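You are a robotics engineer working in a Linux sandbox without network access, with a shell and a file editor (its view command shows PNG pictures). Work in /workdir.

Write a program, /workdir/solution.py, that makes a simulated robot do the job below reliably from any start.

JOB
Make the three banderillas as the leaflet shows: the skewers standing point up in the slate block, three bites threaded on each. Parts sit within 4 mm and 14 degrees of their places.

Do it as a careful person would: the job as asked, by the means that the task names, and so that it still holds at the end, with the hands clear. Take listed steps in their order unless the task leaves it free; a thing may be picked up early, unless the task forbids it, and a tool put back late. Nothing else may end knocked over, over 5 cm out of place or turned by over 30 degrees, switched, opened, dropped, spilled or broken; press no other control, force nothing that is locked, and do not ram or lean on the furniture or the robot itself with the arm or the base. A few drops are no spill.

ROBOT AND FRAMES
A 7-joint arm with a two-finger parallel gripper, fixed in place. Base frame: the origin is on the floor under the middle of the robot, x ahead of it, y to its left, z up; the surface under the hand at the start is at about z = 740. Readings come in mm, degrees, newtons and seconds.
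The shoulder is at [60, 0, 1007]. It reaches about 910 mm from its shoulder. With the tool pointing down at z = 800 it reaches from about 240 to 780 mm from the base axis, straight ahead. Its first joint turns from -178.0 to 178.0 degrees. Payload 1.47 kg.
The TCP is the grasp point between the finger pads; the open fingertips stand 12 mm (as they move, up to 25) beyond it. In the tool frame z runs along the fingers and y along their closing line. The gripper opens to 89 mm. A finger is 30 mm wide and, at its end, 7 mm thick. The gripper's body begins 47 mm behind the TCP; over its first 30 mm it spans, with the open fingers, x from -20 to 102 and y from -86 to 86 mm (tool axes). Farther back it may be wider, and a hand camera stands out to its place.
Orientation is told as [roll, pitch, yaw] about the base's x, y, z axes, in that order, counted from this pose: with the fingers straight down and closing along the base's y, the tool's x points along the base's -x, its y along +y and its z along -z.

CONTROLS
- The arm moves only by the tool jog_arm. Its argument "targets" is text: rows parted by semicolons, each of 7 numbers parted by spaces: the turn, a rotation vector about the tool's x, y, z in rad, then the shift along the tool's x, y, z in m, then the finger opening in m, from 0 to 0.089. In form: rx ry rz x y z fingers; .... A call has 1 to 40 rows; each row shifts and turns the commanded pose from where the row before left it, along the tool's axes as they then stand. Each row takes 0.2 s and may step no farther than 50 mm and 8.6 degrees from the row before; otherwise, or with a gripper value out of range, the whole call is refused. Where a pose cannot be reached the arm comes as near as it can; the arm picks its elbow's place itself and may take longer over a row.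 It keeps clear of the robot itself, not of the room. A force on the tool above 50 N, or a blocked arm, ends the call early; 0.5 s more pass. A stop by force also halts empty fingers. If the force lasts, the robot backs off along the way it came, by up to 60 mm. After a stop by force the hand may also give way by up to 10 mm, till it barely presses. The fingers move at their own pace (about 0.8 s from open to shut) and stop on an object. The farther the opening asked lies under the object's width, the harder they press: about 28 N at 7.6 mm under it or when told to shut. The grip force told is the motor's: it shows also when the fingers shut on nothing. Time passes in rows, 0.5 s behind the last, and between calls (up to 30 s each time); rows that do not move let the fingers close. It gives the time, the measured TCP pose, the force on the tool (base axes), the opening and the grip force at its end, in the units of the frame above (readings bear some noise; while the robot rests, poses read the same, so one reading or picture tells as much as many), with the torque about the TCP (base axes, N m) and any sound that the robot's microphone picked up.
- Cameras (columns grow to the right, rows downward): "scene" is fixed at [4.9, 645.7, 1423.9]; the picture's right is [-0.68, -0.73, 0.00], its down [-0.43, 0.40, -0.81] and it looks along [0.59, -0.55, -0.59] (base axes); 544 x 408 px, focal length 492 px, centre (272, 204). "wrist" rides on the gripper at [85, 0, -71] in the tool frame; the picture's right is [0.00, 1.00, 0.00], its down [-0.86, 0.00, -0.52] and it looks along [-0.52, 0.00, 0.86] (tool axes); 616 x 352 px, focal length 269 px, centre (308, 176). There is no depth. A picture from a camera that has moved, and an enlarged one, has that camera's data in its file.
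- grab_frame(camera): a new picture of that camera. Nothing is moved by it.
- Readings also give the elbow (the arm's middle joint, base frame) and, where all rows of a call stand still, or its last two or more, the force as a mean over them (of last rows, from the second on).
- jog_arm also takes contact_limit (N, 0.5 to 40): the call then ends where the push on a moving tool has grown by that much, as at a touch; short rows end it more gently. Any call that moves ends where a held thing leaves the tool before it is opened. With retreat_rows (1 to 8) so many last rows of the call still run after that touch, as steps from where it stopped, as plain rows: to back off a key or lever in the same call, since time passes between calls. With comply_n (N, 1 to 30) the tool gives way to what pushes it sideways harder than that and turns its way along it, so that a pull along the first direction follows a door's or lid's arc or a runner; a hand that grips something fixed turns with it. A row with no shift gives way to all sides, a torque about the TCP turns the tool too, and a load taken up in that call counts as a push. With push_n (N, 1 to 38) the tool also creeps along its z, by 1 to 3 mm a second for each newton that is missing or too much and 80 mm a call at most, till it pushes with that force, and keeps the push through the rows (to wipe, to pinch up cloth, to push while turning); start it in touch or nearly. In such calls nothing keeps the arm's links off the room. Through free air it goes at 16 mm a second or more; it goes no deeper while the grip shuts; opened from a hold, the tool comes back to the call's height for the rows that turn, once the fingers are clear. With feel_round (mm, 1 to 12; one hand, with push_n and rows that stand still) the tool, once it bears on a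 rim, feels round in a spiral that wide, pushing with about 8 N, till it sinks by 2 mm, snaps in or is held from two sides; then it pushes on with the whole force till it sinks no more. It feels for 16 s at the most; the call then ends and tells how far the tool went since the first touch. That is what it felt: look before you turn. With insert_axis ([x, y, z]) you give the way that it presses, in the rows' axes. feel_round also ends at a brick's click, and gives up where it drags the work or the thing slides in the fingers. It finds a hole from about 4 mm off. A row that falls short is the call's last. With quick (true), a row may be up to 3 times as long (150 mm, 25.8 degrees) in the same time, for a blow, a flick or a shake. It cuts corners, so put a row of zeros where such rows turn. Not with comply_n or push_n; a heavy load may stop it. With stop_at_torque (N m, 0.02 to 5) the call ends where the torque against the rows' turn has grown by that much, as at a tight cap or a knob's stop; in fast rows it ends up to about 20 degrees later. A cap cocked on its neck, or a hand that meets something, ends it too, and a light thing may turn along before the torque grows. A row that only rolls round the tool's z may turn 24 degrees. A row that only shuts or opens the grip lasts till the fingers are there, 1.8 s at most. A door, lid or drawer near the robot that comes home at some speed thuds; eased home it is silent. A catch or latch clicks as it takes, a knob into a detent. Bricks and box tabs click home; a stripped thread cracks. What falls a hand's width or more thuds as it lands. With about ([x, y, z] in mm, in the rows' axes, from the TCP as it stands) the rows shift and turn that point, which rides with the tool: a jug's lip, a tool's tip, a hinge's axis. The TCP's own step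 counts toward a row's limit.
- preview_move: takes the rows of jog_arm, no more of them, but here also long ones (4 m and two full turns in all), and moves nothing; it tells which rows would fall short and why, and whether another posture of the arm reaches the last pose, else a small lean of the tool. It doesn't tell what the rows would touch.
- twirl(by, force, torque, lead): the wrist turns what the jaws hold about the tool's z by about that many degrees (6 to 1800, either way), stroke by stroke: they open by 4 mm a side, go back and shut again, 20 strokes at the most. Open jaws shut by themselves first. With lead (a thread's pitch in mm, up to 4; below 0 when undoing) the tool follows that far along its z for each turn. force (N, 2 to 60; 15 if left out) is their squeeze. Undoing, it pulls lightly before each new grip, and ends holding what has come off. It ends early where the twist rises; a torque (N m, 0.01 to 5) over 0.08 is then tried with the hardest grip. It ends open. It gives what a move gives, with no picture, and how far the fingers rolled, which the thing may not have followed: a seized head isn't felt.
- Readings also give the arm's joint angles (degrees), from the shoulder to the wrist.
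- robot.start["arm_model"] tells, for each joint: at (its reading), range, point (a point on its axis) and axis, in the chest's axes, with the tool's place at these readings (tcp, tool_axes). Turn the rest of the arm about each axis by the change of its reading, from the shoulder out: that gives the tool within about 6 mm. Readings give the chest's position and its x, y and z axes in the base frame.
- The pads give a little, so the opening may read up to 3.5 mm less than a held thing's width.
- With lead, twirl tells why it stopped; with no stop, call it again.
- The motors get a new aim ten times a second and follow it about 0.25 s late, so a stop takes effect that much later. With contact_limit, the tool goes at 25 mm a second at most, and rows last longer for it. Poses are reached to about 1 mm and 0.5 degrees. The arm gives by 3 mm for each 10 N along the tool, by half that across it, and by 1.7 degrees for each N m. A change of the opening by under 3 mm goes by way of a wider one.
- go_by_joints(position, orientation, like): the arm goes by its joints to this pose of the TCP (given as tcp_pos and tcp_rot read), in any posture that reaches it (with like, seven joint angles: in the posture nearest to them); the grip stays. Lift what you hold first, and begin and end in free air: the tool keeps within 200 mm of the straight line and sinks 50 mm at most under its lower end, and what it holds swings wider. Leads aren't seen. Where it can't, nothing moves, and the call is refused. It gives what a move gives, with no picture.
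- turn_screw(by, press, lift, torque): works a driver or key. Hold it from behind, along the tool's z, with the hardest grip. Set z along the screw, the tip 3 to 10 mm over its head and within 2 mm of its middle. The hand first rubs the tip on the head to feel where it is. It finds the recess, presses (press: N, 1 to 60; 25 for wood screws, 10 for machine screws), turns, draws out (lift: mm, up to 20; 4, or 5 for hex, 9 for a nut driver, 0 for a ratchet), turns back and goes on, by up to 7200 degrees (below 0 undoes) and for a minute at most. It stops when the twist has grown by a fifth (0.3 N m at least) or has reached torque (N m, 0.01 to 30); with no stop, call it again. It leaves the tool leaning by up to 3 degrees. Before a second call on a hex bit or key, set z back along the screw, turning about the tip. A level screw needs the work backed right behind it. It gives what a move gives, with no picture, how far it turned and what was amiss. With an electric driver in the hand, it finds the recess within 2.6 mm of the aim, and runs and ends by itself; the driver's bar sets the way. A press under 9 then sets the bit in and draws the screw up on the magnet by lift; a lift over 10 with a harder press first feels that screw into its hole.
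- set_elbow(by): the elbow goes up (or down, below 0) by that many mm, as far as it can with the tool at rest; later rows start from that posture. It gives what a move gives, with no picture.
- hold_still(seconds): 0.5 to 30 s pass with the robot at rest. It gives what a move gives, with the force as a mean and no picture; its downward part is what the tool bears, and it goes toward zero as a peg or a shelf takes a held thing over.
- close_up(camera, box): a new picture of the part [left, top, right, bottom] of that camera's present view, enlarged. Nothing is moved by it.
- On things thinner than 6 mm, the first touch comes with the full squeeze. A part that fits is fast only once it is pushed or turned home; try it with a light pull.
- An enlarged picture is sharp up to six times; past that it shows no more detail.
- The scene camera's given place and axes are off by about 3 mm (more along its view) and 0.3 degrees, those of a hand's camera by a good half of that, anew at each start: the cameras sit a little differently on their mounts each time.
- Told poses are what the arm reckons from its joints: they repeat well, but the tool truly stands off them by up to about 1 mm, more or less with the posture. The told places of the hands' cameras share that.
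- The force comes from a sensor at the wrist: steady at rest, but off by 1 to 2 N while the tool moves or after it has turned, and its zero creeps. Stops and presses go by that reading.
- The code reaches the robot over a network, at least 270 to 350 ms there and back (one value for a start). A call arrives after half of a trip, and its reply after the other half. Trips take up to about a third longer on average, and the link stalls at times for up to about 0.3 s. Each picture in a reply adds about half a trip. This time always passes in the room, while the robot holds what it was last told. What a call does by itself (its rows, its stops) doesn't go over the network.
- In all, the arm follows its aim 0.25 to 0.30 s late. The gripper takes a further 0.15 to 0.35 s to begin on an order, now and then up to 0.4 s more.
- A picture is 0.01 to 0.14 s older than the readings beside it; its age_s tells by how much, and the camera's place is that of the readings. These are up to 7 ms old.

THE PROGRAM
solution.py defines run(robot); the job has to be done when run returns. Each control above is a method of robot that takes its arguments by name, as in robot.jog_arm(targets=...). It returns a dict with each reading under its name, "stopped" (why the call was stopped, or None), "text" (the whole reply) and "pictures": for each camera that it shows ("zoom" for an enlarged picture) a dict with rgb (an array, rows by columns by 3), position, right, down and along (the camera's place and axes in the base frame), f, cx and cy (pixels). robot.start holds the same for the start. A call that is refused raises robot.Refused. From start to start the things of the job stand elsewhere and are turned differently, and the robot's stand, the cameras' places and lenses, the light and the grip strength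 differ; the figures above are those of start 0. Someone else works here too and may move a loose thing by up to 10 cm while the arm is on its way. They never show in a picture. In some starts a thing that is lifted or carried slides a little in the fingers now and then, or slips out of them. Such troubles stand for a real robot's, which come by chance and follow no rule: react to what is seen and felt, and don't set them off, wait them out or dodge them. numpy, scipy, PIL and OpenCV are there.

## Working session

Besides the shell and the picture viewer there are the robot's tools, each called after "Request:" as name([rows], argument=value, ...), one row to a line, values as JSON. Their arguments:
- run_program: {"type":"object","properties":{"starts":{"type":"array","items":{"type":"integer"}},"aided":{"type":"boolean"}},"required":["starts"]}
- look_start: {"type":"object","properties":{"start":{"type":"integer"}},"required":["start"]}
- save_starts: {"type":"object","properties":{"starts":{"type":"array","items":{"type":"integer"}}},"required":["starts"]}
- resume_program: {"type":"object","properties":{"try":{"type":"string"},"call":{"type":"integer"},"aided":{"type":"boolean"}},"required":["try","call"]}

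Start 0 reads:
time_s: 0.0
tcp_pos: [442.1, -137.5, 995.5]
tcp_rot: [0.0, 0.0, 0.0]
ft_force: [0.0, 0.0, 0.0]
torque: [0.0, 0.0, 0.0]
width: 88.8
finger_force: 0.0
joint angles: [-105.5, -47.5, 65.1, 122.8, 42.3, 84.0, 124.5]
elbow: [159.9, 181.0, 1221.0]
chest position: [-0.0, -0.0, 1007.1]
chest axes: [[1.0, -0.0004, 0.0], [0.0004, 1.0, 0.0], [0.0, 0.0, 1.0]]
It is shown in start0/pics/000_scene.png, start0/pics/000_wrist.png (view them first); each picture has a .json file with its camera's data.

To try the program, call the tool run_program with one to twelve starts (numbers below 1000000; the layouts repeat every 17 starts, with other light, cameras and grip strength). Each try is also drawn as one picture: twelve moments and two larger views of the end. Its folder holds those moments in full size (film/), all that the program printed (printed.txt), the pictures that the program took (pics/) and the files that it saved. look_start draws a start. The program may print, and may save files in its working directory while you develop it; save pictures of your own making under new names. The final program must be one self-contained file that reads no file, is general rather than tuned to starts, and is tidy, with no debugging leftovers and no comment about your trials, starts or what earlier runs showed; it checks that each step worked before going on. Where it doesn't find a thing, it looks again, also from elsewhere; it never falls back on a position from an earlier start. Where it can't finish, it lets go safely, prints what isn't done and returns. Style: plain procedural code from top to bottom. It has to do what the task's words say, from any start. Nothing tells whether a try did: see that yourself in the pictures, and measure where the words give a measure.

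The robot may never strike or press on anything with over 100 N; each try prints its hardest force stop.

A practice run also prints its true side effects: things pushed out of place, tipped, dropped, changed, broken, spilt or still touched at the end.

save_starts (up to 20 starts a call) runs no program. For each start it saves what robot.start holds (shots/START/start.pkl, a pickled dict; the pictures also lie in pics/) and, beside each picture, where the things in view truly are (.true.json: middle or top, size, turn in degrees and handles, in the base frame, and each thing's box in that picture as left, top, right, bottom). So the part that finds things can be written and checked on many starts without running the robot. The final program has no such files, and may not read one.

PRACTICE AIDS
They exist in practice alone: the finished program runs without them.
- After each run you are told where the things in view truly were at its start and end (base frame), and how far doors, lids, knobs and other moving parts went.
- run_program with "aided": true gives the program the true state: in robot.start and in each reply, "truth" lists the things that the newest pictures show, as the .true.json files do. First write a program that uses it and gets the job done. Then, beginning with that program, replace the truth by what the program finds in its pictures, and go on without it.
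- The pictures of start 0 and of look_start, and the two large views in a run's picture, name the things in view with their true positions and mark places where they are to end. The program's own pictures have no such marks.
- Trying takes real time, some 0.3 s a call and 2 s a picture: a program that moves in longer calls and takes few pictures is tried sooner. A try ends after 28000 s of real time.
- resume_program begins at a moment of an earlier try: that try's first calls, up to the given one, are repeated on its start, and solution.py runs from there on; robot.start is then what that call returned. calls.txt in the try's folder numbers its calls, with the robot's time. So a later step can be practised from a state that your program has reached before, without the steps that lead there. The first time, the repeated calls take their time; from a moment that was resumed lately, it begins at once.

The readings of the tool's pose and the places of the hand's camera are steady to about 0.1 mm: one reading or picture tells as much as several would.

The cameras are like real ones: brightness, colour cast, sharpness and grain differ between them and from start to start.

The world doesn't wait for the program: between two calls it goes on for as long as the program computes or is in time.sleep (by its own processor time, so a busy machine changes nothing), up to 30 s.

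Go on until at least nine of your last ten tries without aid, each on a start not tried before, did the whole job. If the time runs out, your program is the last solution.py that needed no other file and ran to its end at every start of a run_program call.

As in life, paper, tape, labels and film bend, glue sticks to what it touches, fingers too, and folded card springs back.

```bash
cd /workdir; ls -laR . | head -50; cat start0/pics/*.json; nproc; free -g
```

```text
.:
total 16
drwxr-xr-x  4 agent agent 4096 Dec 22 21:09 .
drwxr-xr-x 22 root  root  4096 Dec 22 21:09 ..
drwxr-xr-x  2 agent agent 4096 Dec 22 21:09 pics
drwxr-xr-x  3 agent agent 4096 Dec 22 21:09 start0

./pics:
total 8
drwxr-xr-x 2 agent agent 4096 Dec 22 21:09 .
drwxr-xr-x 4 agent agent 4096 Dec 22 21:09 ..

./start0:
total 12
drwxr-xr-x 3 agent agent 4096 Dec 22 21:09 .
drwxr-xr-x 4 agent agent 4096 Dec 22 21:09 ..
drwxr-xr-x 2 agent agent 4096 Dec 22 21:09 pics

./start0/pics:
total 632
drwxr-xr-x 2 agent agent   4096 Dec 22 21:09 .
drwxr-xr-x 3 agent agent   4096 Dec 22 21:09 ..
-rw-r--r-- 1 agent agent    195 Jan  1  1970 000_scene.json
-rw-r--r-- 1 agent agent 349943 Jan  1  1970 000_scene.png
-rw-r--r-- 1 agent agent    191 Jan  1  1970 000_wrist.json
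-rw-r--r-- 1 agent agent 275060 Jan  1  1970 000_wrist.png
{"position": [4.9, 645.7, 1423.9], "right": [-0.6843, -0.7292, 0.0], "down": [-0.4291, 0.4027, -0.8085], "along": [0.5895, -0.5533, -0.5885], "f": 491.8, "cx": 272.0, "cy": 204.0, "age_s": 0.025}{"position": [357.6, -138.0, 1065.0], "right": [0.0006, 1.0, 0.0015], "down": [0.8554, -0.0013, 0.518], "along": [0.518, 0.001, -0.8554], "f": 268.6, "cx": 308.0, "cy": 176.0, "age_s": 0.046}2
               total        used        free      shared  buff/cache   available
Mem:               3           0           3           0           0           3
Swap:              0           0           0
```

View /workdir/start0/pics/000_scene.png

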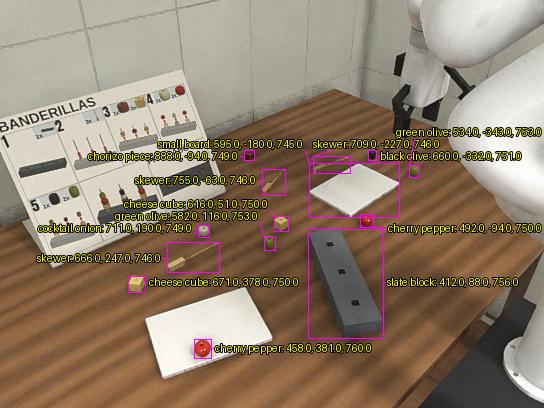

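View /workdir/start0/pics/000_wrist.png

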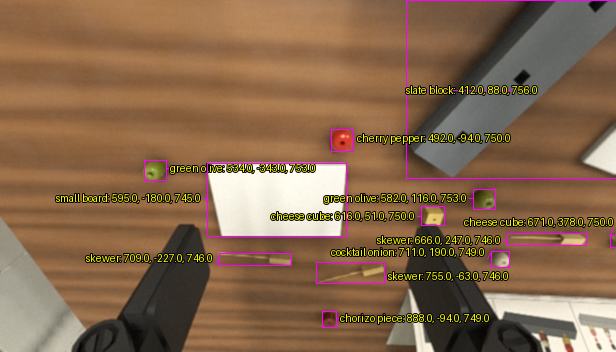

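Request:
save_starts(starts=[0,1,2,3,4,5,6,7,8,9,10,11,12,13,14,15,16])

```text
shots/0: start.pkl, pics/000_scene.true.json, pics/000_wrist.true.json
shots/1: start.pkl, pics/000_scene.true.json, pics/000_wrist.true.json
shots/2: start.pkl, pics/000_scene.true.json, pics/000_wrist.true.json
shots/3: start.pkl, pics/000_scene.true.json, pics/000_wrist.true.json
shots/4: start.pkl, pics/000_scene.true.json, pics/000_wrist.true.json
shots/5: start.pkl, pics/000_scene.true.json, pics/000_wrist.true.json
shots/6: start.pkl, pics/000_scene.true.json, pics/000_wrist.true.json
shots/7: start.pkl, pics/000_scene.true.json, pics/000_wrist.true.json
shots/8: start.pkl, pics/000_scene.true.json, pics/000_wrist.true.json
shots/9: start.pkl, pics/000_scene.true.json, pics/000_wrist.true.json
shots/10: start.pkl, pics/000_scene.true.json, pics/000_wrist.true.json
shots/11: start.pkl, pics/000_scene.true.json, pics/000_wrist.true.json
shots/12: start.pkl, pics/000_scene.true.json, pics/000_wrist.true.json
shots/13: start.pkl, pics/000_scene.true.json, pics/000_wrist.true.json
shots/14: start.pkl, pics/000_scene.true.json, pics/000_wrist.true.json
shots/15: start.pkl, pics/000_scene.true.json, pics/000_wrist.true.json
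shots/16: start.pkl, pics/000_scene.true.json, pics/000_wrist.true.json
```

```bash
cd /workdir; ls -R shots | head -30; cat shots/0/pics/*scene.true.json; python3 -c "
import pickle
d=pickle.load(open('shots/0/start.pkl','rb'))
for k,v in d.items():
    if k!='pictures': print(k,':',v)
"
```

```text
shots:
0
1
10
11
12
13
14
15
16
2
3
4
5
6
7
8
9

shots/0:
pics
start.pkl

shots/0/pics:
000_scene.json
000_scene.png
000_scene.true.json
000_wrist.json
000_wrist.png
000_wrist.true.json
{"time_s": 0.0, "things": [{"name": "slate block", "centre": [412.0, 88.0, 756.0], "size": [250.0, 68.0, 32.0], "yaw": 147.0, "tilt": 0, "foot_top_z": [740.0, 772.0], "box": [308, 229, 383, 338]}, {"name": "skewer", "centre": [666.0, 247.0, 746.0], "size": [12.0, 12.0, 124.0], "yaw": 87.0, "tilt": 90, "foot_top_z": [740.0, 752.0], "box": [167, 242, 219, 272]}, {"name": "cheese cube", "centre": [671.0, 378.0, 750.0], "size": [22.0, 22.0, 20.0], "yaw": 39.0, "tilt": 0, "foot_top_z": [740.0, 760.0], "box": [128, 276, 145, 292]}, {"name": "cherry pepper", "centre": [458.0, 381.0, 760.0], "size": [28.0, 28.0, 21.0], "yaw": 58.0, "tilt": 0, "foot_top_z": [750.0, 771.0], "box": [194, 339, 211, 358]}, {"name": "green olive", "centre": [582.0, 116.0, 753.0], "size": [22.0, 22.0, 26.0], "yaw": -57.0, "tilt": 0, "foot_top_z": [740.0, 766.0], "box": [264, 236, 275, 250]}, {"name": "skewer", "centre": [755.0, -63.0, 746.0], "size": [12.0, 12.0, 124.0], "yaw": 111.0, "tilt": 90, "foot_top_z": [740.0, 752.0], "box": [262, 169, 285, 195]}, {"name": "chorizo piece", "centre": [888.0, -94.0, 749.0], "size": [28.0, 28.0, 18.0], "yaw": 174.0, "tilt": 0, "foot_top_z": [740.0, 758.0], "box": [244, 150, 254, 160]}, {"name": "cocktail onion", "centre": [711.0, 190.0, 749.0], "size": [23.0, 23.0, 19.0], "yaw": 10.0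, "tilt": 0, "foot_top_z": [740.0, 759.0], "box": [198, 225, 209, 237]}, {"name": "black olive", "centre": [660.0, -332.0, 751.0], "size": [20.0, 20.0, 23.0], "yaw": -42.0, "tilt": 0, "foot_top_z": [740.0, 763.0], "box": [368, 150, 376, 160]}, {"name": "skewer", "centre": [709.0, -227.0, 746.0], "size": [12.0, 12.0, 124.0], "yaw": 82.0, "tilt": 90, "foot_top_z": [740.0, 752.0], "box": [313, 156, 350, 173]}, {"name": "cheese cube", "centre": [616.0, 51.0, 750.0], "size": [22.0, 22.0, 20.0], "yaw": 89.0, "tilt": 0, "foot_top_z": [740.0, 760.0], "box": [274, 216, 288, 231]}, {"name": "cherry pepper", "centre": [492.0, -94.0, 750.0], "size": [28.0, 28.0, 21.0], "yaw": 55.0, "tilt": 0, "foot_top_z": [740.0, 761.0], "box": [360, 214, 373, 227]}, {"name": "green olive", "centre": [534.0, -343.0, 753.0], "size": [22.0, 22.0, 26.0], "yaw": 166.0, "tilt": 0, "foot_top_z": [740.0, 766.0], "box": [409, 165, 419, 177]}, {"name": "small board", "centre": [595.0, -180.0, 745.0], "size": [190.0, 130.0, 10.0], "yaw": -90.0, "tilt": 0, "foot_top_z": [740.0, 750.0], "box": [309, 163, 399, 217]}]}stopped : None
text : time_s: 0.0
tcp_pos: [442.1, -137.5, 995.5]
tcp_rot: [0.0, 0.0, 0.0]
ft_force: [0.0, 0.0, 0.0]
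torque: [0.0, 0.0, 0.0]
width: 88.8
finger_force: 0.0
joint angles: [-105.5, -47.5, 65.1, 122.8, 42.3, 84.0, 124.5]
elbow: [159.9, 181.0, 1221.0]
chest position: [-0.0, -0.0, 1007.1]
chest axes: [[1.0, -0.0004, 0.0], [0.0004, 1.0, 0.0], [0.0, 0.0, 1.0]]
time_s : 0.0
tcp_pos : [442.1, -137.5, 995.5]
tcp_rot : [0.0, 0.0, 0.0]
ft_force : [0.0, 0.0, 0.0]
torque : [0.0, 0.0, 0.0]
width : 88.8
finger_force : 0.0
joint angles : [-105.5, -47.5, 65.1, 122.8, 42.3, 84.0, 124.5]
elbow : [159.9, 181.0, 1221.0]
chest position : [-0.0, -0.0, 1007.1]
chest axes : [[1.0, -0.0004, 0.0], [0.0004, 1.0, 0.0], [0.0, 0.0, 1.0]]
arm_model : {'at': [-105.49, -47.51, 65.09, 122.81, 42.31, 83.97, 124.51], 'range': [[-175.0, 175.0], [-116.0, 118.0], [-175.0, 175.0], [-3.0, 181.0], [-175.0, 175.0], [-95.0, 178.0], [-175.0, 175.0]], 'point': [[60.0, 0.0, 0.0], [60.0, 0.0, 0.0], [117.7, 208.2, 197.9], [159.6, 181.1, 214.2], [399.1, -74.8, 235.3], [399.1, -74.8, 235.3], [442.3, -137.4, 138.3]], 'axis': [[0.0, 0.0, 1.0], [0.9637, -0.2671, 0.0], [0.1969, 0.7107, 0.6754], [0.5695, 0.4778, -0.6688], [0.564, -0.8191, -0.1049], [0.8237, 0.5671, 0.0007], [0.0007, 0.0003, -1.0]], 'slides': [False, False, False, False, False, False, False], 'tcp': [442.4, -137.3, -11.5], 'tool_axes': [[-1.0, -0.0007, -0.0007], [-0.0007, 1.0, 0.0003], [0.0007, 0.0003, -1.0]]}
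```

```bash
cd /workdir; cat > t1.py <<'E'
import json,pickle,cv2,numpy as np
ims=[]
for s in range(17):
    d=pickle.load(open(f'shots/{s}/start.pkl','rb'))
    T={}
    for c in('scene','wrist'):
        for t in json.load(open(f'shots/{s}/pics/000_{c}.true.json'))['things']:
            T[(t['name'],tuple(t['centre']))]=t
    p=d['pictures']['scene']
    print('---',s,d['tcp_pos'],d['tcp_rot'],d['chest position'],p['position'],p['along'],p['f'],d['pictures']['wrist']['f'])
    for k in sorted(T):
        t=T[k];print('   ',t['name'],t['centre'],t['size'],t['yaw'],t['tilt'],t['foot_top_z'],'r=%d'%np.hypot(t['centre'][0]-60,t['centre'][1]))
    ims.append(p['rgb'])
ims.append(ims[0]*0)
for k in range(3):
    a=ims[6*k:6*k+6]
    cv2.imwrite(f'pics/m{k}.png',np.vstack([np.hstack(a[:3]),np.hstack(a[3:])])[:,:,::-1])
E
python3 t1.py
```

```text
--- 0 [442.1, -137.5, 995.5] [0.0, 0.0, 0.0] [-0.0, -0.0, 1007.1] [   4.9  645.7 1423.9] [ 0.5895 -0.5533 -0.5885] 491.8 268.6
    black olive [660.0, -332.0, 751.0] [20.0, 20.0, 23.0] -42.0 0 [740.0, 763.0] r=685
    cheese cube [616.0, 51.0, 750.0] [22.0, 22.0, 20.0] 89.0 0 [740.0, 760.0] r=558
    cheese cube [671.0, 378.0, 750.0] [22.0, 22.0, 20.0] 39.0 0 [740.0, 760.0] r=718
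    cherry pepper [458.0, 381.0, 760.0] [28.0, 28.0, 21.0] 58.0 0 [750.0, 771.0] r=550
    cherry pepper [492.0, -94.0, 750.0] [28.0, 28.0, 21.0] 55.0 0 [740.0, 761.0] r=442
    chorizo piece [888.0, -94.0, 749.0] [28.0, 28.0, 18.0] 174.0 0 [740.0, 758.0] r=833
    cocktail onion [711.0, 190.0, 749.0] [23.0, 23.0, 19.0] 10.0 0 [740.0, 759.0] r=678
    green olive [534.0, -343.0, 753.0] [22.0, 22.0, 26.0] 166.0 0 [740.0, 766.0] r=585
    green olive [582.0, 116.0, 753.0] [22.0, 22.0, 26.0] -57.0 0 [740.0, 766.0] r=534
    skewer [666.0, 247.0, 746.0] [12.0, 12.0, 124.0] 87.0 90 [740.0, 752.0] r=654
    skewer [709.0, -227.0, 746.0] [12.0, 12.0, 124.0] 82.0 90 [740.0, 752.0] r=687
    skewer [755.0, -63.0, 746.0] [12.0, 12.0, 124.0] 111.0 90 [740.0, 752.0] r=697
    slate block [412.0, 88.0, 756.0] [250.0, 68.0, 32.0] 147.0 0 [740.0, 772.0] r=362
    small board [595.0, -180.0, 745.0] [190.0, 130.0, 10.0] -90.0 0 [740.0, 750.0] r=564
--- 1 [463.0, -44.6, 1066.3] [0.0, -0.1, -0.1] [-0.3, -0.2, 1007.1] [ 150.7  832.9 1399.4] [ 0.4947 -0.6423 -0.5854] 520.0 268.6
    black olive [742.0, 249.0, 751.0] [20.0, 20.0, 23.0] 9.0 0 [740.0, 763.0] r=726
    cheese cube [396.0, 193.0, 750.0] [22.0, 22.0, 20.0] -130.0 0 [740.0, 760.0] r=387
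    cheese cube [885.0, -5.0, 750.0] [22.0, 22.0, 20.0] 12.0 0 [740.0, 760.0] r=825
    cherry pepper [535.0, 506.0, 760.0] [28.0, 28.0, 21.0] 13.0 0 [750.0, 771.0] r=694
    cherry pepper [703.0, -15.0, 750.0] [28.0, 28.0, 21.0] -117.0 180 [740.0, 761.0] r=643
    chorizo piece [624.0, 286.0, 749.0] [28.0, 28.0, 18.0] 27.0 0 [740.0, 758.0] r=632
    cocktail onion [425.0, 252.0, 749.0] [23.0, 23.0, 19.0] 46.0 0 [740.0, 759.0] r=443
    green olive [360.0, 323.0, 753.0] [22.0, 22.0, 26.0] -108.0 0 [740.0, 766.0] r=440
    green olive [495.0, 298.0, 753.0] [22.0, 22.0, 26.0] -148.0 0 [740.0, 766.0] r=527
    skewer [698.0, 437.0, 746.0] [12.0, 12.0, 124.0] 74.0 90 [740.0, 752.0] r=773
    skewer [699.0, -116.0, 746.0] [12.0, 12.0, 124.0] 74.0 90 [740.0, 752.0] r=649
    skewer [810.0, -1.0, 746.0] [12.0, 12.0, 124.0] 88.0 90 [740.0, 752.0] r=750
    slate block [597.0, 128.0, 756.0] [250.0, 68.0, 32.0] -25.0 0 [740.0, 772.0] r=552
    small board [595.0, -80.0, 745.0] [190.0, 130.0, 10.0] -90.0 0 [740.0, 750.0] r=540
--- 2 [380.2, -138.9, 1092.1] [0.0, 0.0, 0.0] [0.1, -0.0, 1007.0] [ 146.6  686.8 1591.8] [ 0.3649 -0.5559 -0.7468] 491.1 268.6
    black olive [651.0, -156.0, 751.0] [20.0, 20.0, 23.0] 1.0 0 [740.0, 763.0] r=611
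    cheese cube [588.0, 534.0, 760.0] [22.0, 22.0, 20.0] -74.0 0 [750.0, 770.0] r=750
    cheese cube [638.0, 129.0, 750.0] [22.0, 22.0, 20.0] 92.0 0 [740.0, 760.0] r=592
    cherry pepper [687.0, 71.0, 750.0] [28.0, 28.0, 21.0] -137.0 0 [740.0, 761.0] r=631
    cherry pepper [800.0, -20.0, 750.0] [28.0, 28.0, 21.0] -151.0 0 [740.0, 761.0] r=740
    chorizo piece [448.0, -114.0, 759.0] [28.0, 28.0, 18.0] 153.0 0 [750.0, 768.0] r=404
    cocktail onion [693.0, 202.0, 749.0] [23.0, 23.0, 19.0] -155.0 0 [740.0, 759.0] r=664
    green olive [601.0, 437.0, 763.0] [22.0, 22.0, 26.0] 28.0 0 [750.0, 776.0] r=695
    green olive [683.0, 251.0, 753.0] [22.0, 22.0, 26.0] -123.0 0 [740.0, 766.0] r=671
    skewer [688.0, 405.0, 746.0] [12.0, 12.0, 124.0] 92.0 90 [740.0, 752.0] r=747
    skewer [710.0, -101.0, 746.0] [12.0, 12.0, 124.0] 90.0 90 [740.0, 752.0] r=657
    skewer [746.0, -74.0, 746.0] [12.0, 12.0, 124.0] 95.0 90 [740.0, 752.0] r=689
    slate block [422.0, 177.0, 756.0] [250.0, 68.0, 32.0] -28.0 0 [740.0, 772.0] r=402
    small board [503.0, -104.0, 745.0] [190.0, 130.0, 10.0] -104.0 0 [740.0, 750.0] r=455
--- 3 [448.1, 290.3, 1014.4] [0.0, 0.1, 0.0] [0.0, -0.1, 1007.0] [ 295.2 -707.  1456.2] [ 0.2696  0.7036 -0.6575] 480.4 268.6
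    black olive [659.0, -73.0, 751.0] [20.0, 20.0, 23.0] 30.0 0 [740.0, 763.0] r=603
    cheese cube [636.0, -305.0, 751.0] [22.0, 22.0, 20.0] 139.0 90 [740.0, 762.0] r=651
    cheese cube [692.0, 9.0, 750.0] [22.0, 22.0, 20.0] -2.0 0 [740.0, 760.0] r=632
    cherry pepper [742.0, -87.0, 750.0] [28.0, 28.0, 21.0] -53.0 0 [740.0, 761.0] r=687
    cherry pepper [754.0, 198.0, 750.0] [28.0, 28.0, 21.0] 157.0 0 [740.0, 761.0] r=721
    chorizo piece [644.0, 35.0, 749.0] [28.0, 28.0, 18.0] -125.0 0 [740.0, 758.0] r=585
    cocktail onion [729.0, 55.0, 749.0] [23.0, 23.0, 19.0] -85.0 0 [740.0, 759.0] r=671
    green olive [434.0, 62.0, 753.0] [22.0, 22.0, 26.0] 58.0 0 [740.0, 766.0] r=379
    green olive [721.0, -216.0, 750.0] [22.0, 22.0, 26.0] 9.0 93 [735.0, 766.0] r=695
    skewer [670.0, -345.0, 746.0] [12.0, 12.0, 124.0] 83.0 90 [740.0, 752.0] r=700
    skewer [699.0, 242.0, 746.0] [12.0, 12.0, 124.0] 85.0 90 [740.0, 752.0] r=683
    skewer [751.0, -218.0, 746.0] [12.0, 12.0, 124.0] 81.0 90 [740.0, 752.0] r=724
    slate block [548.0, -29.0, 756.0] [250.0, 68.0, 32.0] -99.0 0 [740.0, 772.0] r=488
    small board [595.0, 240.0, 745.0] [190.0, 130.0, 10.0] -90.0 0 [740.0, 750.0] r=586
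--- 4 [245.3, 312.0, 995.3] [0.0, -0.1, 0.0] [-0.1, 0.1, 1006.9] [ 219.   682.8 1600.5] [ 0.416  -0.4543 -0.7877] 502.8 268.6
    black olive [694.0, 244.0, 751.0] [20.0, 20.0, 23.0] 163.0 0 [740.0, 763.0] r=679
    cheese cube [642.0, 185.0, 750.0] [22.0, 22.0, 20.0] 135.0 0 [740.0, 760.0] r=610
    cheese cube [687.0, 293.0, 750.0] [22.0, 22.0, 20.0] -21.0 0 [740.0, 760.0] r=692
    cherry pepper [630.0, 299.0, 750.0] [28.0, 28.0, 21.0] -54.0 0 [740.0, 761.0] r=643
    cherry pepper [726.0, -67.0, 750.0] [28.0, 28.0, 21.0] -49.0 180 [740.0, 761.0] r=669
    chorizo piece [504.0, 16.0, 759.0] [28.0, 28.0, 18.0] -114.0 0 [750.0, 768.0] r=444
    cocktail onion [444.0, 215.0, 749.0] [23.0, 23.0, 19.0] -7.0 0 [740.0, 759.0] r=440
    green olive [485.0, 494.0, 763.0] [22.0, 22.0, 26.0] -116.0 0 [750.0, 776.0] r=651
    green olive [765.0, 137.0, 753.0] [22.0, 22.0, 26.0] -121.0 0 [740.0, 766.0] r=718
    skewer [682.0, 503.0, 746.0] [12.0, 12.0, 124.0] 95.0 90 [740.0, 752.0] r=799
    skewer [694.0, -43.0, 746.0] [12.0, 12.0, 124.0] 112.0 90 [740.0, 752.0] r=635
    skewer [760.0, -26.0, 746.0] [12.0, 12.0, 124.0] 102.0 90 [740.0, 752.0] r=700
    slate block [520.0, 277.0, 756.0] [250.0, 68.0, 32.0] -88.0 0 [740.0, 772.0] r=536
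    small board [538.0, 525.0, 745.0] [190.0, 130.0, 10.0] -83.0 0 [740.0, 750.0] r=710
--- 5 [454.9, -86.1, 996.7] [0.0, 0.0, 0.0] [0.2, -0.0, 1006.9] [ 437.9  737.  1410.8] [ 0.1331 -0.7876 -0.6016] 481.4 268.6
    black olive [453.0, -95.0, 751.0] [20.0, 20.0, 23.0] 12.0 0 [740.0, 763.0] r=404
    cheese cube [630.0, 47.0, 750.0] [22.0, 22.0, 20.0] 118.0 0 [740.0, 760.0] r=571
    cheese cube [678.0, 309.0, 750.0] [22.0, 22.0, 20.0] -24.0 0 [740.0, 760.0] r=690
    cherry pepper [732.0, 103.0, 750.0] [28.0, 28.0, 21.0] -24.0 0 [740.0, 761.0] r=679
    cherry pepper [777.0, -263.0, 750.0] [28.0, 28.0, 21.0] -85.0 0 [740.0, 761.0] r=763
    chorizo piece [543.0, -371.0, 749.0] [28.0, 28.0, 18.0] 26.0 0 [740.0, 758.0] r=609
    cocktail onion [563.0, 148.0, 749.0] [23.0, 23.0, 19.0] -140.0 0 [740.0, 759.0] r=524
    green olive [448.0, 125.0, 753.0] [22.0, 22.0, 26.0] -89.0 0 [740.0, 766.0] r=407
    green olive [663.0, -13.0, 753.0] [22.0, 22.0, 26.0] -110.0 0 [740.0, 766.0] r=603
    skewer [700.0, -173.0, 746.0] [12.0, 12.0, 124.0] 93.0 90 [740.0, 752.0] r=662
    skewer [720.0, 264.0, 746.0] [12.0, 12.0, 124.0] 99.0 90 [740.0, 752.0] r=710
    skewer [758.0, -140.0, 746.0] [12.0, 12.0, 124.0] 97.0 90 [740.0, 752.0] r=711
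    slate block [470.0, 21.0, 756.0] [250.0, 68.0, 32.0] -166.0 0 [740.0, 772.0] r=410
    small board [595.0, -180.0, 745.0] [190.0, 130.0, 10.0] -90.0 0 [740.0, 750.0] r=564
--- 6 [427.1, 321.1, 1014.2] [0.0, 0.0, 0.0] [-0.0, 0.1, 1007.0] [ 316.   921.9 1436.7] [ 0.1509 -0.7697 -0.6203] 471.3 268.6
    black olive [627.0, 164.0, 751.0] [20.0, 20.0, 23.0] 95.0 0 [740.0, 763.0] r=590
    cheese cube [622.0, 449.0, 760.0] [22.0, 22.0, 20.0] -82.0 0 [750.0, 770.0] r=719
    cheese cube [626.0, 218.0, 750.0] [22.0, 22.0, 20.0] -172.0 0 [740.0, 760.0] r=606
    cherry pepper [338.0, 221.0, 750.0] [28.0, 28.0, 21.0] 45.0 0 [740.0, 761.0] r=355
    cherry pepper [838.0, -105.0, 750.0] [28.0, 28.0, 21.0] 69.0 0 [740.0, 761.0] r=785
    chorizo piece [399.0, 179.0, 749.0] [28.0, 28.0, 18.0] -142.0 0 [740.0, 758.0] r=383
    cocktail onion [724.0, 223.0, 749.0] [23.0, 23.0, 19.0] 62.0 0 [740.0, 759.0] r=700
    green olive [598.0, -98.0, 763.0] [22.0, 22.0, 26.0] -68.0 0 [750.0, 776.0] r=546
    green olive [673.0, 542.0, 753.0] [22.0, 22.0, 26.0] -63.0 0 [740.0, 766.0] r=818
    skewer [678.0, -182.0, 746.0] [12.0, 12.0, 124.0] 88.0 90 [740.0, 752.0] r=644
    skewer [752.0, -33.0, 746.0] [12.0, 12.0, 124.0] 83.0 90 [740.0, 752.0] r=692
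    skewer [762.0, 333.0, 746.0] [12.0, 12.0, 124.0] 81.0 90 [740.0, 752.0] r=776
    slate block [567.0, 23.0, 756.0] [250.0, 68.0, 32.0] 1.0 0 [740.0, 772.0] r=507
    small board [573.0, 365.0, 745.0] [190.0, 130.0, 10.0] -84.0 0 [740.0, 750.0] r=629
--- 7 [382.1, 87.5, 1096.8] [-0.1, -0.1, 0.0] [-0.0, -0.0, 1006.9] [ 341.4 1019.4 1417.7] [ 0.1696 -0.7785 -0.6043] 465.6 268.6
    black olive [783.0, 100.0, 751.0] [20.0, 20.0, 23.0] -151.0 0 [740.0, 763.0] r=729
    cheese cube [541.0, 450.0, 751.0] [22.0, 22.0, 20.0] -56.0 90 [740.0, 762.0] r=658
    cheese cube [654.0, 136.0, 750.0] [22.0, 22.0, 20.0] 115.0 0 [740.0, 760.0] r=609
    cherry pepper [670.0, 357.0, 750.0] [28.0, 28.0, 21.0] -163.0 0 [740.0, 761.0] r=706
    cherry pepper [832.0, -72.0, 750.0] [28.0, 28.0, 21.0] 57.0 0 [740.0, 761.0] r=775
    chorizo piece [720.0, 144.0, 749.0] [28.0, 28.0, 18.0] -76.0 0 [740.0, 758.0] r=675
    cocktail onion [576.0, 54.0, 749.0] [23.0, 23.0, 19.0] 76.0 0 [740.0, 759.0] r=518
    green olive [613.0, 623.0, 753.0] [22.0, 22.0, 26.0] 121.0 0 [740.0, 766.0] r=833
    green olive [736.0, 30.0, 753.0] [22.0, 22.0, 26.0] -134.0 0 [740.0, 766.0] r=676
    skewer [599.0, 309.0, 746.0] [12.0, 12.0, 124.0] 82.0 90 [740.0, 752.0] r=621
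    skewer [742.0, -109.0, 746.0] [12.0, 12.0, 124.0] 94.0 90 [740.0, 752.0] r=690
    skewer [783.0, -46.0, 746.0] [12.0, 12.0, 124.0] 90.0 90 [740.0, 752.0] r=724
    slate block [423.0, 152.0, 756.0] [250.0, 68.0, 32.0] 145.0 0 [740.0, 772.0] r=393
    small board [595.0, -80.0, 745.0] [190.0, 130.0, 10.0] -90.0 0 [740.0, 750.0] r=540
--- 8 [356.9, 373.4, 1054.4] [0.0, 0.0, 0.0] [0.2, 0.1, 1006.9] [ 215.6 -468.5 1486. ] [ 0.3218  0.6455 -0.6927] 480.8 268.6
    black olive [507.0, -175.0, 749.0] [20.0, 20.0, 23.0] 83.0 93 [736.0, 763.0] r=480
    cheese cube [610.0, 240.0, 750.0] [22.0, 22.0, 20.0] -171.0 0 [740.0, 760.0] r=600
    cheese cube [717.0, 99.0, 750.0] [22.0, 22.0, 20.0] 114.0 0 [740.0, 760.0] r=664
    cherry pepper [573.0, 411.0, 760.0] [28.0, 28.0, 21.0] 109.0 0 [750.0, 771.0] r=657
    cherry pepper [605.0, 101.0, 750.0] [28.0, 28.0, 21.0] -166.0 0 [740.0, 761.0] r=554
    chorizo piece [791.0, 47.0, 749.0] [28.0, 28.0, 18.0] -39.0 0 [740.0, 758.0] r=732
    cocktail onion [634.0, 376.0, 759.0] [23.0, 23.0, 19.0] 51.0 0 [750.0, 769.0] r=686
    green olive [461.0, 385.0, 753.0] [22.0, 22.0, 26.0] -34.0 0 [740.0, 766.0] r=555
    green olive [726.0, 153.0, 753.0] [22.0, 22.0, 26.0] 24.0 0 [740.0, 766.0] r=683
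    skewer [700.0, 278.0, 746.0] [12.0, 12.0, 124.0] 100.0 90 [740.0, 752.0] r=697
    skewer [709.0, -71.0, 746.0] [12.0, 12.0, 124.0] 102.0 90 [740.0, 752.0] r=652
    skewer [812.0, -88.0, 746.0] [12.0, 12.0, 124.0] 121.0 90 [740.0, 752.0] r=757
    slate block [445.0, 49.0, 756.0] [250.0, 68.0, 32.0] -95.0 0 [740.0, 772.0] r=388
    small board [592.0, 385.0, 745.0] [190.0, 130.0, 10.0] -87.0 0 [740.0, 750.0] r=656
--- 9 [216.7, 292.3, 1091.0] [0.0, 0.0, -0.1] [-0.2, 0.1, 1007.0] [ 105.4  995.8 1760.7] [ 0.3188 -0.6386 -0.7004] 560.5 268.6
    black olive [853.0, -103.0, 751.0] [20.0, 20.0, 23.0] -13.0 0 [740.0, 763.0] r=799
    cheese cube [484.0, 401.0, 760.0] [22.0, 22.0, 20.0] -150.0 0 [750.0, 770.0] r=583
    cheese cube [754.0, -152.0, 751.0] [22.0, 22.0, 20.0] 155.0 90 [740.0, 762.0] r=710
    cherry pepper [418.0, 435.0, 750.0] [28.0, 28.0, 21.0] 180.0 180 [740.0, 761.0] r=563
    cherry pepper [641.0, -276.0, 750.0] [28.0, 28.0, 21.0] 43.0 0 [740.0, 761.0] r=643
    chorizo piece [486.0, -96.0, 749.0] [28.0, 28.0, 18.0] 35.0 0 [740.0, 758.0] r=436
    cocktail onion [728.0, 147.0, 749.0] [23.0, 23.0, 19.0] 176.0 0 [740.0, 759.0] r=683
    green olive [665.0, 301.0, 753.0] [22.0, 22.0, 26.0] 142.0 0 [740.0, 766.0] r=675
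    green olive [692.0, -154.0, 750.0] [22.0, 22.0, 26.0] 161.0 87 [735.0, 766.0] r=650
    skewer [719.0, -68.0, 746.0] [12.0, 12.0, 124.0] 88.0 90 [740.0, 752.0] r=662
    skewer [737.0, 332.0, 746.0] [12.0, 12.0, 124.0] 79.0 90 [740.0, 752.0] r=754
    skewer [782.0, -154.0, 746.0] [12.0, 12.0, 124.0] 103.0 90 [740.0, 752.0] r=738
    slate block [453.0, 137.0, 756.0] [250.0, 68.0, 32.0] -65.0 0 [740.0, 772.0] r=416
--- 10 [319.1, -235.2, 990.3] [0.0, 0.1, 0.1] [0.0, 0.1, 1006.9] [ 238.4  508.4 1633.4] [ 0.3528 -0.4724 -0.8077] 489.1 268.6
    black olive [587.0, -93.0, 761.0] [20.0, 20.0, 23.0] 164.0 0 [750.0, 773.0] r=535
    cheese cube [456.0, 266.0, 750.0] [22.0, 22.0, 20.0] -137.0 0 [740.0, 760.0] r=477
    cheese cube [468.0, -160.0, 750.0] [22.0, 22.0, 20.0] 30.0 0 [740.0, 760.0] r=438
    cherry pepper [385.0, 26.0, 750.0] [28.0, 28.0, 21.0] 73.0 0 [740.0, 761.0] r=326
    cherry pepper [427.0, 154.0, 750.0] [28.0, 28.0, 21.0] -43.0 0 [740.0, 761.0] r=398
    chorizo piece [818.0, -73.0, 749.0] [28.0, 28.0, 18.0] -64.0 0 [740.0, 758.0] r=761
    cocktail onion [748.0, 287.0, 749.0] [23.0, 23.0, 19.0] 145.0 0 [740.0, 759.0] r=745
    green olive [476.0, 321.0, 753.0] [22.0, 22.0, 26.0] -172.0 0 [740.0, 766.0] r=525
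    green olive [668.0, -71.0, 753.0] [22.0, 22.0, 26.0] 84.0 0 [740.0, 766.0] r=612
    skewer [690.0, 276.0, 746.0] [12.0, 12.0, 124.0] 89.0 90 [740.0, 752.0] r=687
    skewer [691.0, -217.0, 746.0] [12.0, 12.0, 124.0] 83.0 90 [740.0, 752.0] r=667
    skewer [742.0, -132.0, 746.0] [12.0, 12.0, 124.0] 96.0 90 [740.0, 752.0] r=694
    slate block [639.0, 73.0, 756.0] [250.0, 68.0, 32.0] -48.0 0 [740.0, 772.0] r=583
    small board [595.0, -180.0, 745.0] [190.0, 130.0, 10.0] -90.0 0 [740.0, 750.0] r=564
--- 11 [465.5, 261.6, 1017.5] [0.0, 0.0, 0.0] [0.2, -0.1, 1007.1] [ 102.4 -408.5 1541.1] [ 0.4635  0.5019 -0.7302] 511.0 268.6
    black olive [784.0, -214.0, 751.0] [20.0, 20.0, 23.0] -51.0 0 [740.0, 763.0] r=754
    cheese cube [741.0, 226.0, 750.0] [22.0, 22.0, 20.0] 136.0 0 [740.0, 760.0] r=717
    cheese cube [746.0, 8.0, 750.0] [22.0, 22.0, 20.0] 155.0 0 [740.0, 760.0] r=686
    cherry pepper [495.0, 413.0, 760.0] [28.0, 28.0, 21.0] 61.0 0 [750.0, 771.0] r=599
    cherry pepper [815.0, -131.0, 750.0] [28.0, 28.0, 21.0] 18.0 0 [740.0, 761.0] r=766
    chorizo piece [520.0, -233.0, 759.0] [28.0, 28.0, 18.0] 115.0 0 [750.0, 768.0] r=515
    cocktail onion [619.0, 88.0, 749.0] [23.0, 23.0, 19.0] 124.0 0 [740.0, 759.0] r=565
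    green olive [525.0, 273.0, 763.0] [22.0, 22.0, 26.0] -30.0 0 [750.0, 776.0] r=539
    green olive [689.0, -2.0, 753.0] [22.0, 22.0, 26.0] -89.0 0 [740.0, 766.0] r=629
    skewer [643.0, -116.0, 746.0] [12.0, 12.0, 124.0] 118.0 90 [740.0, 752.0] r=594
    skewer [698.0, 298.0, 746.0] [12.0, 12.0, 124.0] 92.0 90 [740.0, 752.0] r=704
    skewer [739.0, -178.0, 746.0] [12.0, 12.0, 124.0] 88.0 90 [740.0, 752.0] r=701
    slate block [476.0, 76.0, 756.0] [250.0, 68.0, 32.0] -113.0 0 [740.0, 772.0] r=422
    small board [569.0, 341.0, 745.0] [190.0, 130.0, 10.0] -76.0 0 [740.0, 750.0] r=612
--- 12 [459.5, 55.3, 1024.4] [0.0, 0.0, -0.1] [-0.1, 0.0, 1006.9] [-123.1  673.6 1440.7] [ 0.6615 -0.5045 -0.5548] 560.5 268.6
    black olive [618.0, 141.0, 751.0] [20.0, 20.0, 23.0] 93.0 0 [740.0, 763.0] r=575
    cheese cube [476.0, -160.0, 750.0] [22.0, 22.0, 20.0] 176.0 0 [740.0, 760.0] r=445
    cheese cube [736.0, 164.0, 750.0] [22.0, 22.0, 20.0] 103.0 0 [740.0, 760.0] r=695
    cherry pepper [464.0, 307.0, 750.0] [28.0, 28.0, 21.0] -120.0 0 [740.0, 761.0] r=507
    cherry pepper [776.0, -70.0, 750.0] [28.0, 28.0, 21.0] -41.0 0 [740.0, 761.0] r=719
    chorizo piece [363.0, -29.0, 749.0] [28.0, 28.0, 18.0] -129.0 0 [740.0, 758.0] r=304
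    cocktail onion [548.0, 322.0, 759.0] [23.0, 23.0, 19.0] 20.0 0 [750.0, 769.0] r=584
    green olive [543.0, -158.0, 763.0] [22.0, 22.0, 26.0] -98.0 0 [750.0, 776.0] r=508
    green olive [558.0, 457.0, 750.0] [22.0, 22.0, 26.0] -174.0 93 [735.0, 766.0] r=675
    skewer [709.0, -157.0, 746.0] [12.0, 12.0, 124.0] 83.0 90 [740.0, 752.0] r=667
    skewer [715.0, 269.0, 746.0] [12.0, 12.0, 124.0] 90.0 90 [740.0, 752.0] r=708
    skewer [827.0, -163.0, 746.0] [12.0, 12.0, 124.0] 82.0 90 [740.0, 752.0] r=784
    slate block [519.0, 73.0, 756.0] [250.0, 68.0, 32.0] -85.0 0 [740.0, 772.0] r=464
    small board [596.0, -205.0, 745.0] [190.0, 130.0, 10.0] -97.0 0 [740.0, 750.0] r=573
    small board [606.0, 337.0, 745.0] [190.0, 130.0, 10.0] -93.0 0 [740.0, 750.0] r=641
--- 13 [405.8, 222.5, 1049.2] [0.0, 0.0, -0.1] [-0.0, 0.1, 1007.1] [ 171.7 -458.8 1368.4] [ 0.4285  0.688  -0.5857] 515.2 268.6
    black olive [719.0, 92.0, 751.0] [20.0, 20.0, 23.0] 19.0 0 [740.0, 763.0] r=665
    cheese cube [473.0, 239.0, 750.0] [22.0, 22.0, 20.0] 143.0 0 [740.0, 760.0] r=477
    cheese cube [619.0, -130.0, 760.0] [22.0, 22.0, 20.0] -118.0 0 [750.0, 770.0] r=573
    cherry pepper [566.0, -150.0, 760.0] [28.0, 28.0, 21.0] 50.0 0 [750.0, 771.0] r=527
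    cherry pepper [572.0, 458.0, 760.0] [28.0, 28.0, 21.0] -46.0 0 [750.0, 771.0] r=686
    chorizo piece [718.0, -72.0, 753.0] [28.0, 28.0, 18.0] 89.0 90 [735.0, 771.0] r=661
    cocktail onion [617.0, 332.0, 749.0] [23.0, 23.0, 19.0] -170.0 0 [740.0, 759.0] r=648
    green olive [659.0, 259.0, 753.0] [22.0, 22.0, 26.0] 72.0 0 [740.0, 766.0] r=652
    green olive [718.0, -105.0, 753.0] [22.0, 22.0, 26.0] 103.0 0 [740.0, 766.0] r=666
    skewer [671.0, 466.0, 746.0] [12.0, 12.0, 124.0] 73.0 90 [740.0, 752.0] r=768
    skewer [690.0, -98.0, 746.0] [12.0, 12.0, 124.0] 101.0 90 [740.0, 752.0] r=637
    skewer [767.0, -72.0, 746.0] [12.0, 12.0, 124.0] 93.0 90 [740.0, 752.0] r=710
    slate block [558.0, 121.0, 756.0] [250.0, 68.0, 32.0] -170.0 0 [740.0, 772.0] r=512
    small board [507.0, 490.0, 745.0] [190.0, 130.0, 10.0] -62.0 0 [740.0, 750.0] r=663
    small board [532.0, -77.0, 745.0] [190.0, 130.0, 10.0] -66.0 0 [740.0, 750.0] r=478
--- 14 [378.2, 281.5, 1076.4] [0.0, 0.0, 0.0] [0.0, 0.0, 1007.1] [ 213.5 -223.2 1572.2] [ 0.3709  0.5367 -0.7579] 532.4 268.6
    black olive [857.0, 8.0, 751.0] [20.0, 20.0, 23.0] 109.0 0 [740.0, 763.0] r=797
    cheese cube [643.0, 330.0, 750.0] [22.0, 22.0, 20.0] -54.0 0 [740.0, 760.0] r=669
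    cheese cube [660.0, 398.0, 750.0] [22.0, 22.0, 20.0] -79.0 0 [740.0, 760.0] r=720
    cherry pepper [606.0, 170.0, 750.0] [28.0, 28.0, 21.0] -124.0 0 [740.0, 761.0] r=571
    cherry pepper [667.0, -73.0, 750.0] [28.0, 28.0, 21.0] 83.0 180 [740.0, 761.0] r=611
    chorizo piece [680.0, 236.0, 749.0] [28.0, 28.0, 18.0] -75.0 0 [740.0, 758.0] r=663
    cocktail onion [452.0, 474.0, 749.0] [23.0, 23.0, 19.0] 60.0 180 [740.0, 759.0] r=615
    green olive [335.0, 318.0, 753.0] [22.0, 22.0, 26.0] -7.0 0 [740.0, 766.0] r=420
    green olive [646.0, 52.0, 763.0] [22.0, 22.0, 26.0] -105.0 0 [750.0, 776.0] r=588
    skewer [700.0, 520.0, 746.0] [12.0, 12.0, 124.0] 99.0 90 [740.0, 752.0] r=824
    skewer [702.0, -42.0, 746.0] [12.0, 12.0, 124.0] 105.0 90 [740.0, 752.0] r=643
    skewer [766.0, 18.0, 746.0] [12.0, 12.0, 124.0] 108.0 90 [740.0, 752.0] r=706
    slate block [491.0, 281.0, 756.0] [250.0, 68.0, 32.0] -101.0 0 [740.0, 772.0] r=514
--- 15 [379.2, 97.7, 1079.2] [0.0, 0.0, 0.0] [0.1, 0.1, 1006.9] [ 205.3  573.9 1426.6] [ 0.474  -0.5742 -0.6675] 523.3 268.6
    black olive [594.0, 120.0, 751.0] [20.0, 20.0, 23.0] 176.0 0 [740.0, 763.0] r=547
    cheese cube [466.0, 251.0, 750.0] [22.0, 22.0, 20.0] -70.0 0 [740.0, 760.0] r=477
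    cheese cube [723.0, 114.0, 750.0] [22.0, 22.0, 20.0] -108.0 0 [740.0, 760.0] r=672
    cherry pepper [625.0, 323.0, 760.0] [28.0, 28.0, 21.0] -115.0 0 [750.0, 771.0] r=650
    cherry pepper [846.0, -123.0, 750.0] [28.0, 28.0, 21.0] 51.0 0 [740.0, 761.0] r=795
    chorizo piece [594.0, 164.0, 749.0] [28.0, 28.0, 18.0] 73.0 0 [740.0, 758.0] r=558
    cocktail onion [389.0, 91.0, 749.0] [23.0, 23.0, 19.0] -165.0 0 [740.0, 759.0] r=341
    green olive [461.0, -120.0, 753.0] [22.0, 22.0, 26.0] -110.0 0 [740.0, 766.0] r=418
    green olive [760.0, 245.0, 750.0] [22.0, 22.0, 26.0] 73.0 93 [735.0, 766.0] r=741
    skewer [703.0, -122.0, 746.0] [12.0, 12.0, 124.0] 76.0 90 [740.0, 752.0] r=654
    skewer [740.0, 250.0, 746.0] [12.0, 12.0, 124.0] 72.0 90 [740.0, 752.0] r=724
    skewer [768.0, -118.0, 746.0] [12.0, 12.0, 124.0] 86.0 90 [740.0, 752.0] r=717
    slate block [604.0, 16.0, 756.0] [250.0, 68.0, 32.0] -1.0 0 [740.0, 772.0] r=544
--- 16 [467.2, -233.3, 1079.5] [0.1, 0.0, -0.1] [0.2, -0.0, 1007.0] [ 327.7  642.1 1609.2] [ 0.188  -0.5505 -0.8134] 464.0 268.6
    black olive [592.0, 274.0, 751.0] [20.0, 20.0, 23.0] -103.0 0 [740.0, 763.0] r=598
    cheese cube [578.0, -30.0, 760.0] [22.0, 22.0, 20.0] -90.0 0 [750.0, 770.0] r=518
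    cheese cube [594.0, 418.0, 760.0] [22.0, 22.0, 20.0] 77.0 0 [750.0, 770.0] r=678
    cherry pepper [556.0, 209.0, 750.0] [28.0, 28.0, 21.0] 39.0 0 [740.0, 761.0] r=538
    cherry pepper [646.0, 177.0, 750.0] [28.0, 28.0, 21.0] -56.0 0 [740.0, 761.0] r=612
    chorizo piece [740.0, 193.0, 749.0] [28.0, 28.0, 18.0] -64.0 0 [740.0, 758.0] r=706
    cocktail onion [483.0, 423.0, 749.0] [23.0, 23.0, 19.0] 133.0 0 [740.0, 759.0] r=598
    green olive [637.0, 320.0, 750.0] [22.0, 22.0, 26.0] 148.0 93 [735.0, 766.0] r=659
    green olive [873.0, -95.0, 753.0] [22.0, 22.0, 26.0] -13.0 0 [740.0, 766.0] r=818
    skewer [662.0, -70.0, 746.0] [12.0, 12.0, 124.0] 93.0 90 [740.0, 752.0] r=606
    skewer [713.0, -110.0, 746.0] [12.0, 12.0, 124.0] 83.0 90 [740.0, 752.0] r=662
    skewer [747.0, 382.0, 746.0] [12.0, 12.0, 124.0] 93.0 90 [740.0, 752.0] r=786
    slate block [427.0, 131.0, 756.0] [250.0, 68.0, 32.0] 90.0 0 [740.0, 772.0] r=389
    small board [560.0, -75.0, 745.0] [190.0, 130.0, 10.0] -93.0 0 [740.0, 750.0] r=505
```

View /workdir/pics/m0.png

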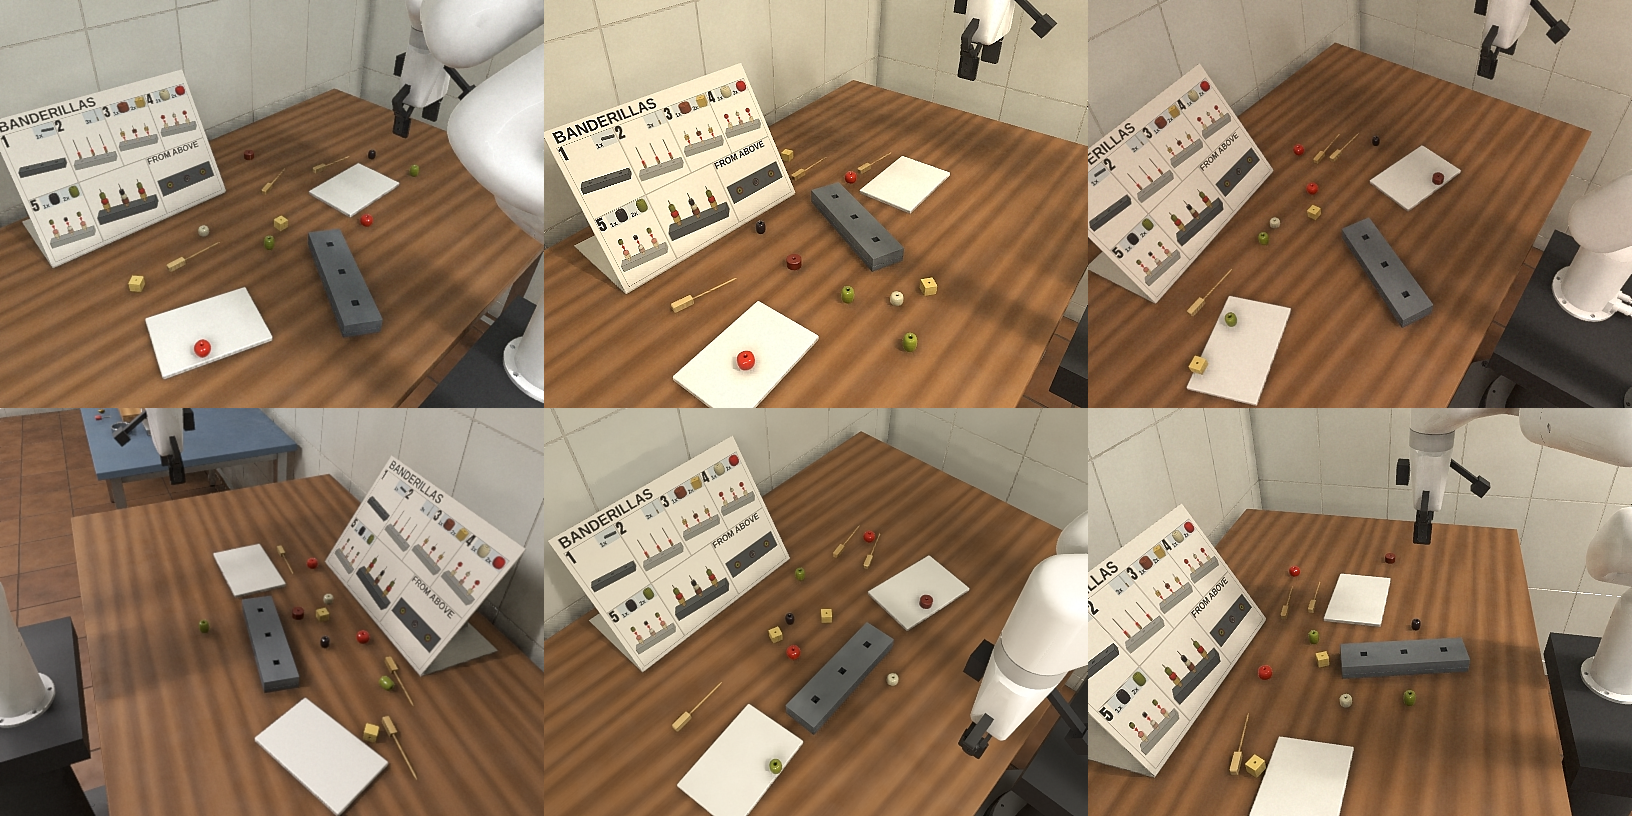

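```bash
cd /workdir; cat > solution.py <<'E'
import numpy as np, cv2
def run(robot):
    print(robot.start.get('truth'))
    for b in ([0,60,270,300],[110,170,200,250],[180,130,270,220],[85,120,150,200],[130,85,190,165],[170,65,230,145],[45,195,135,285],[120,270,200,320],[290,270,400,360],[255,175,370,275],[400,0,520,90]):
        r=robot.close_up(camera='scene',box=b)
        print(r['text'], r['pictures']['zoom']['rgb'].shape)
E
```

```text
(no output)
```

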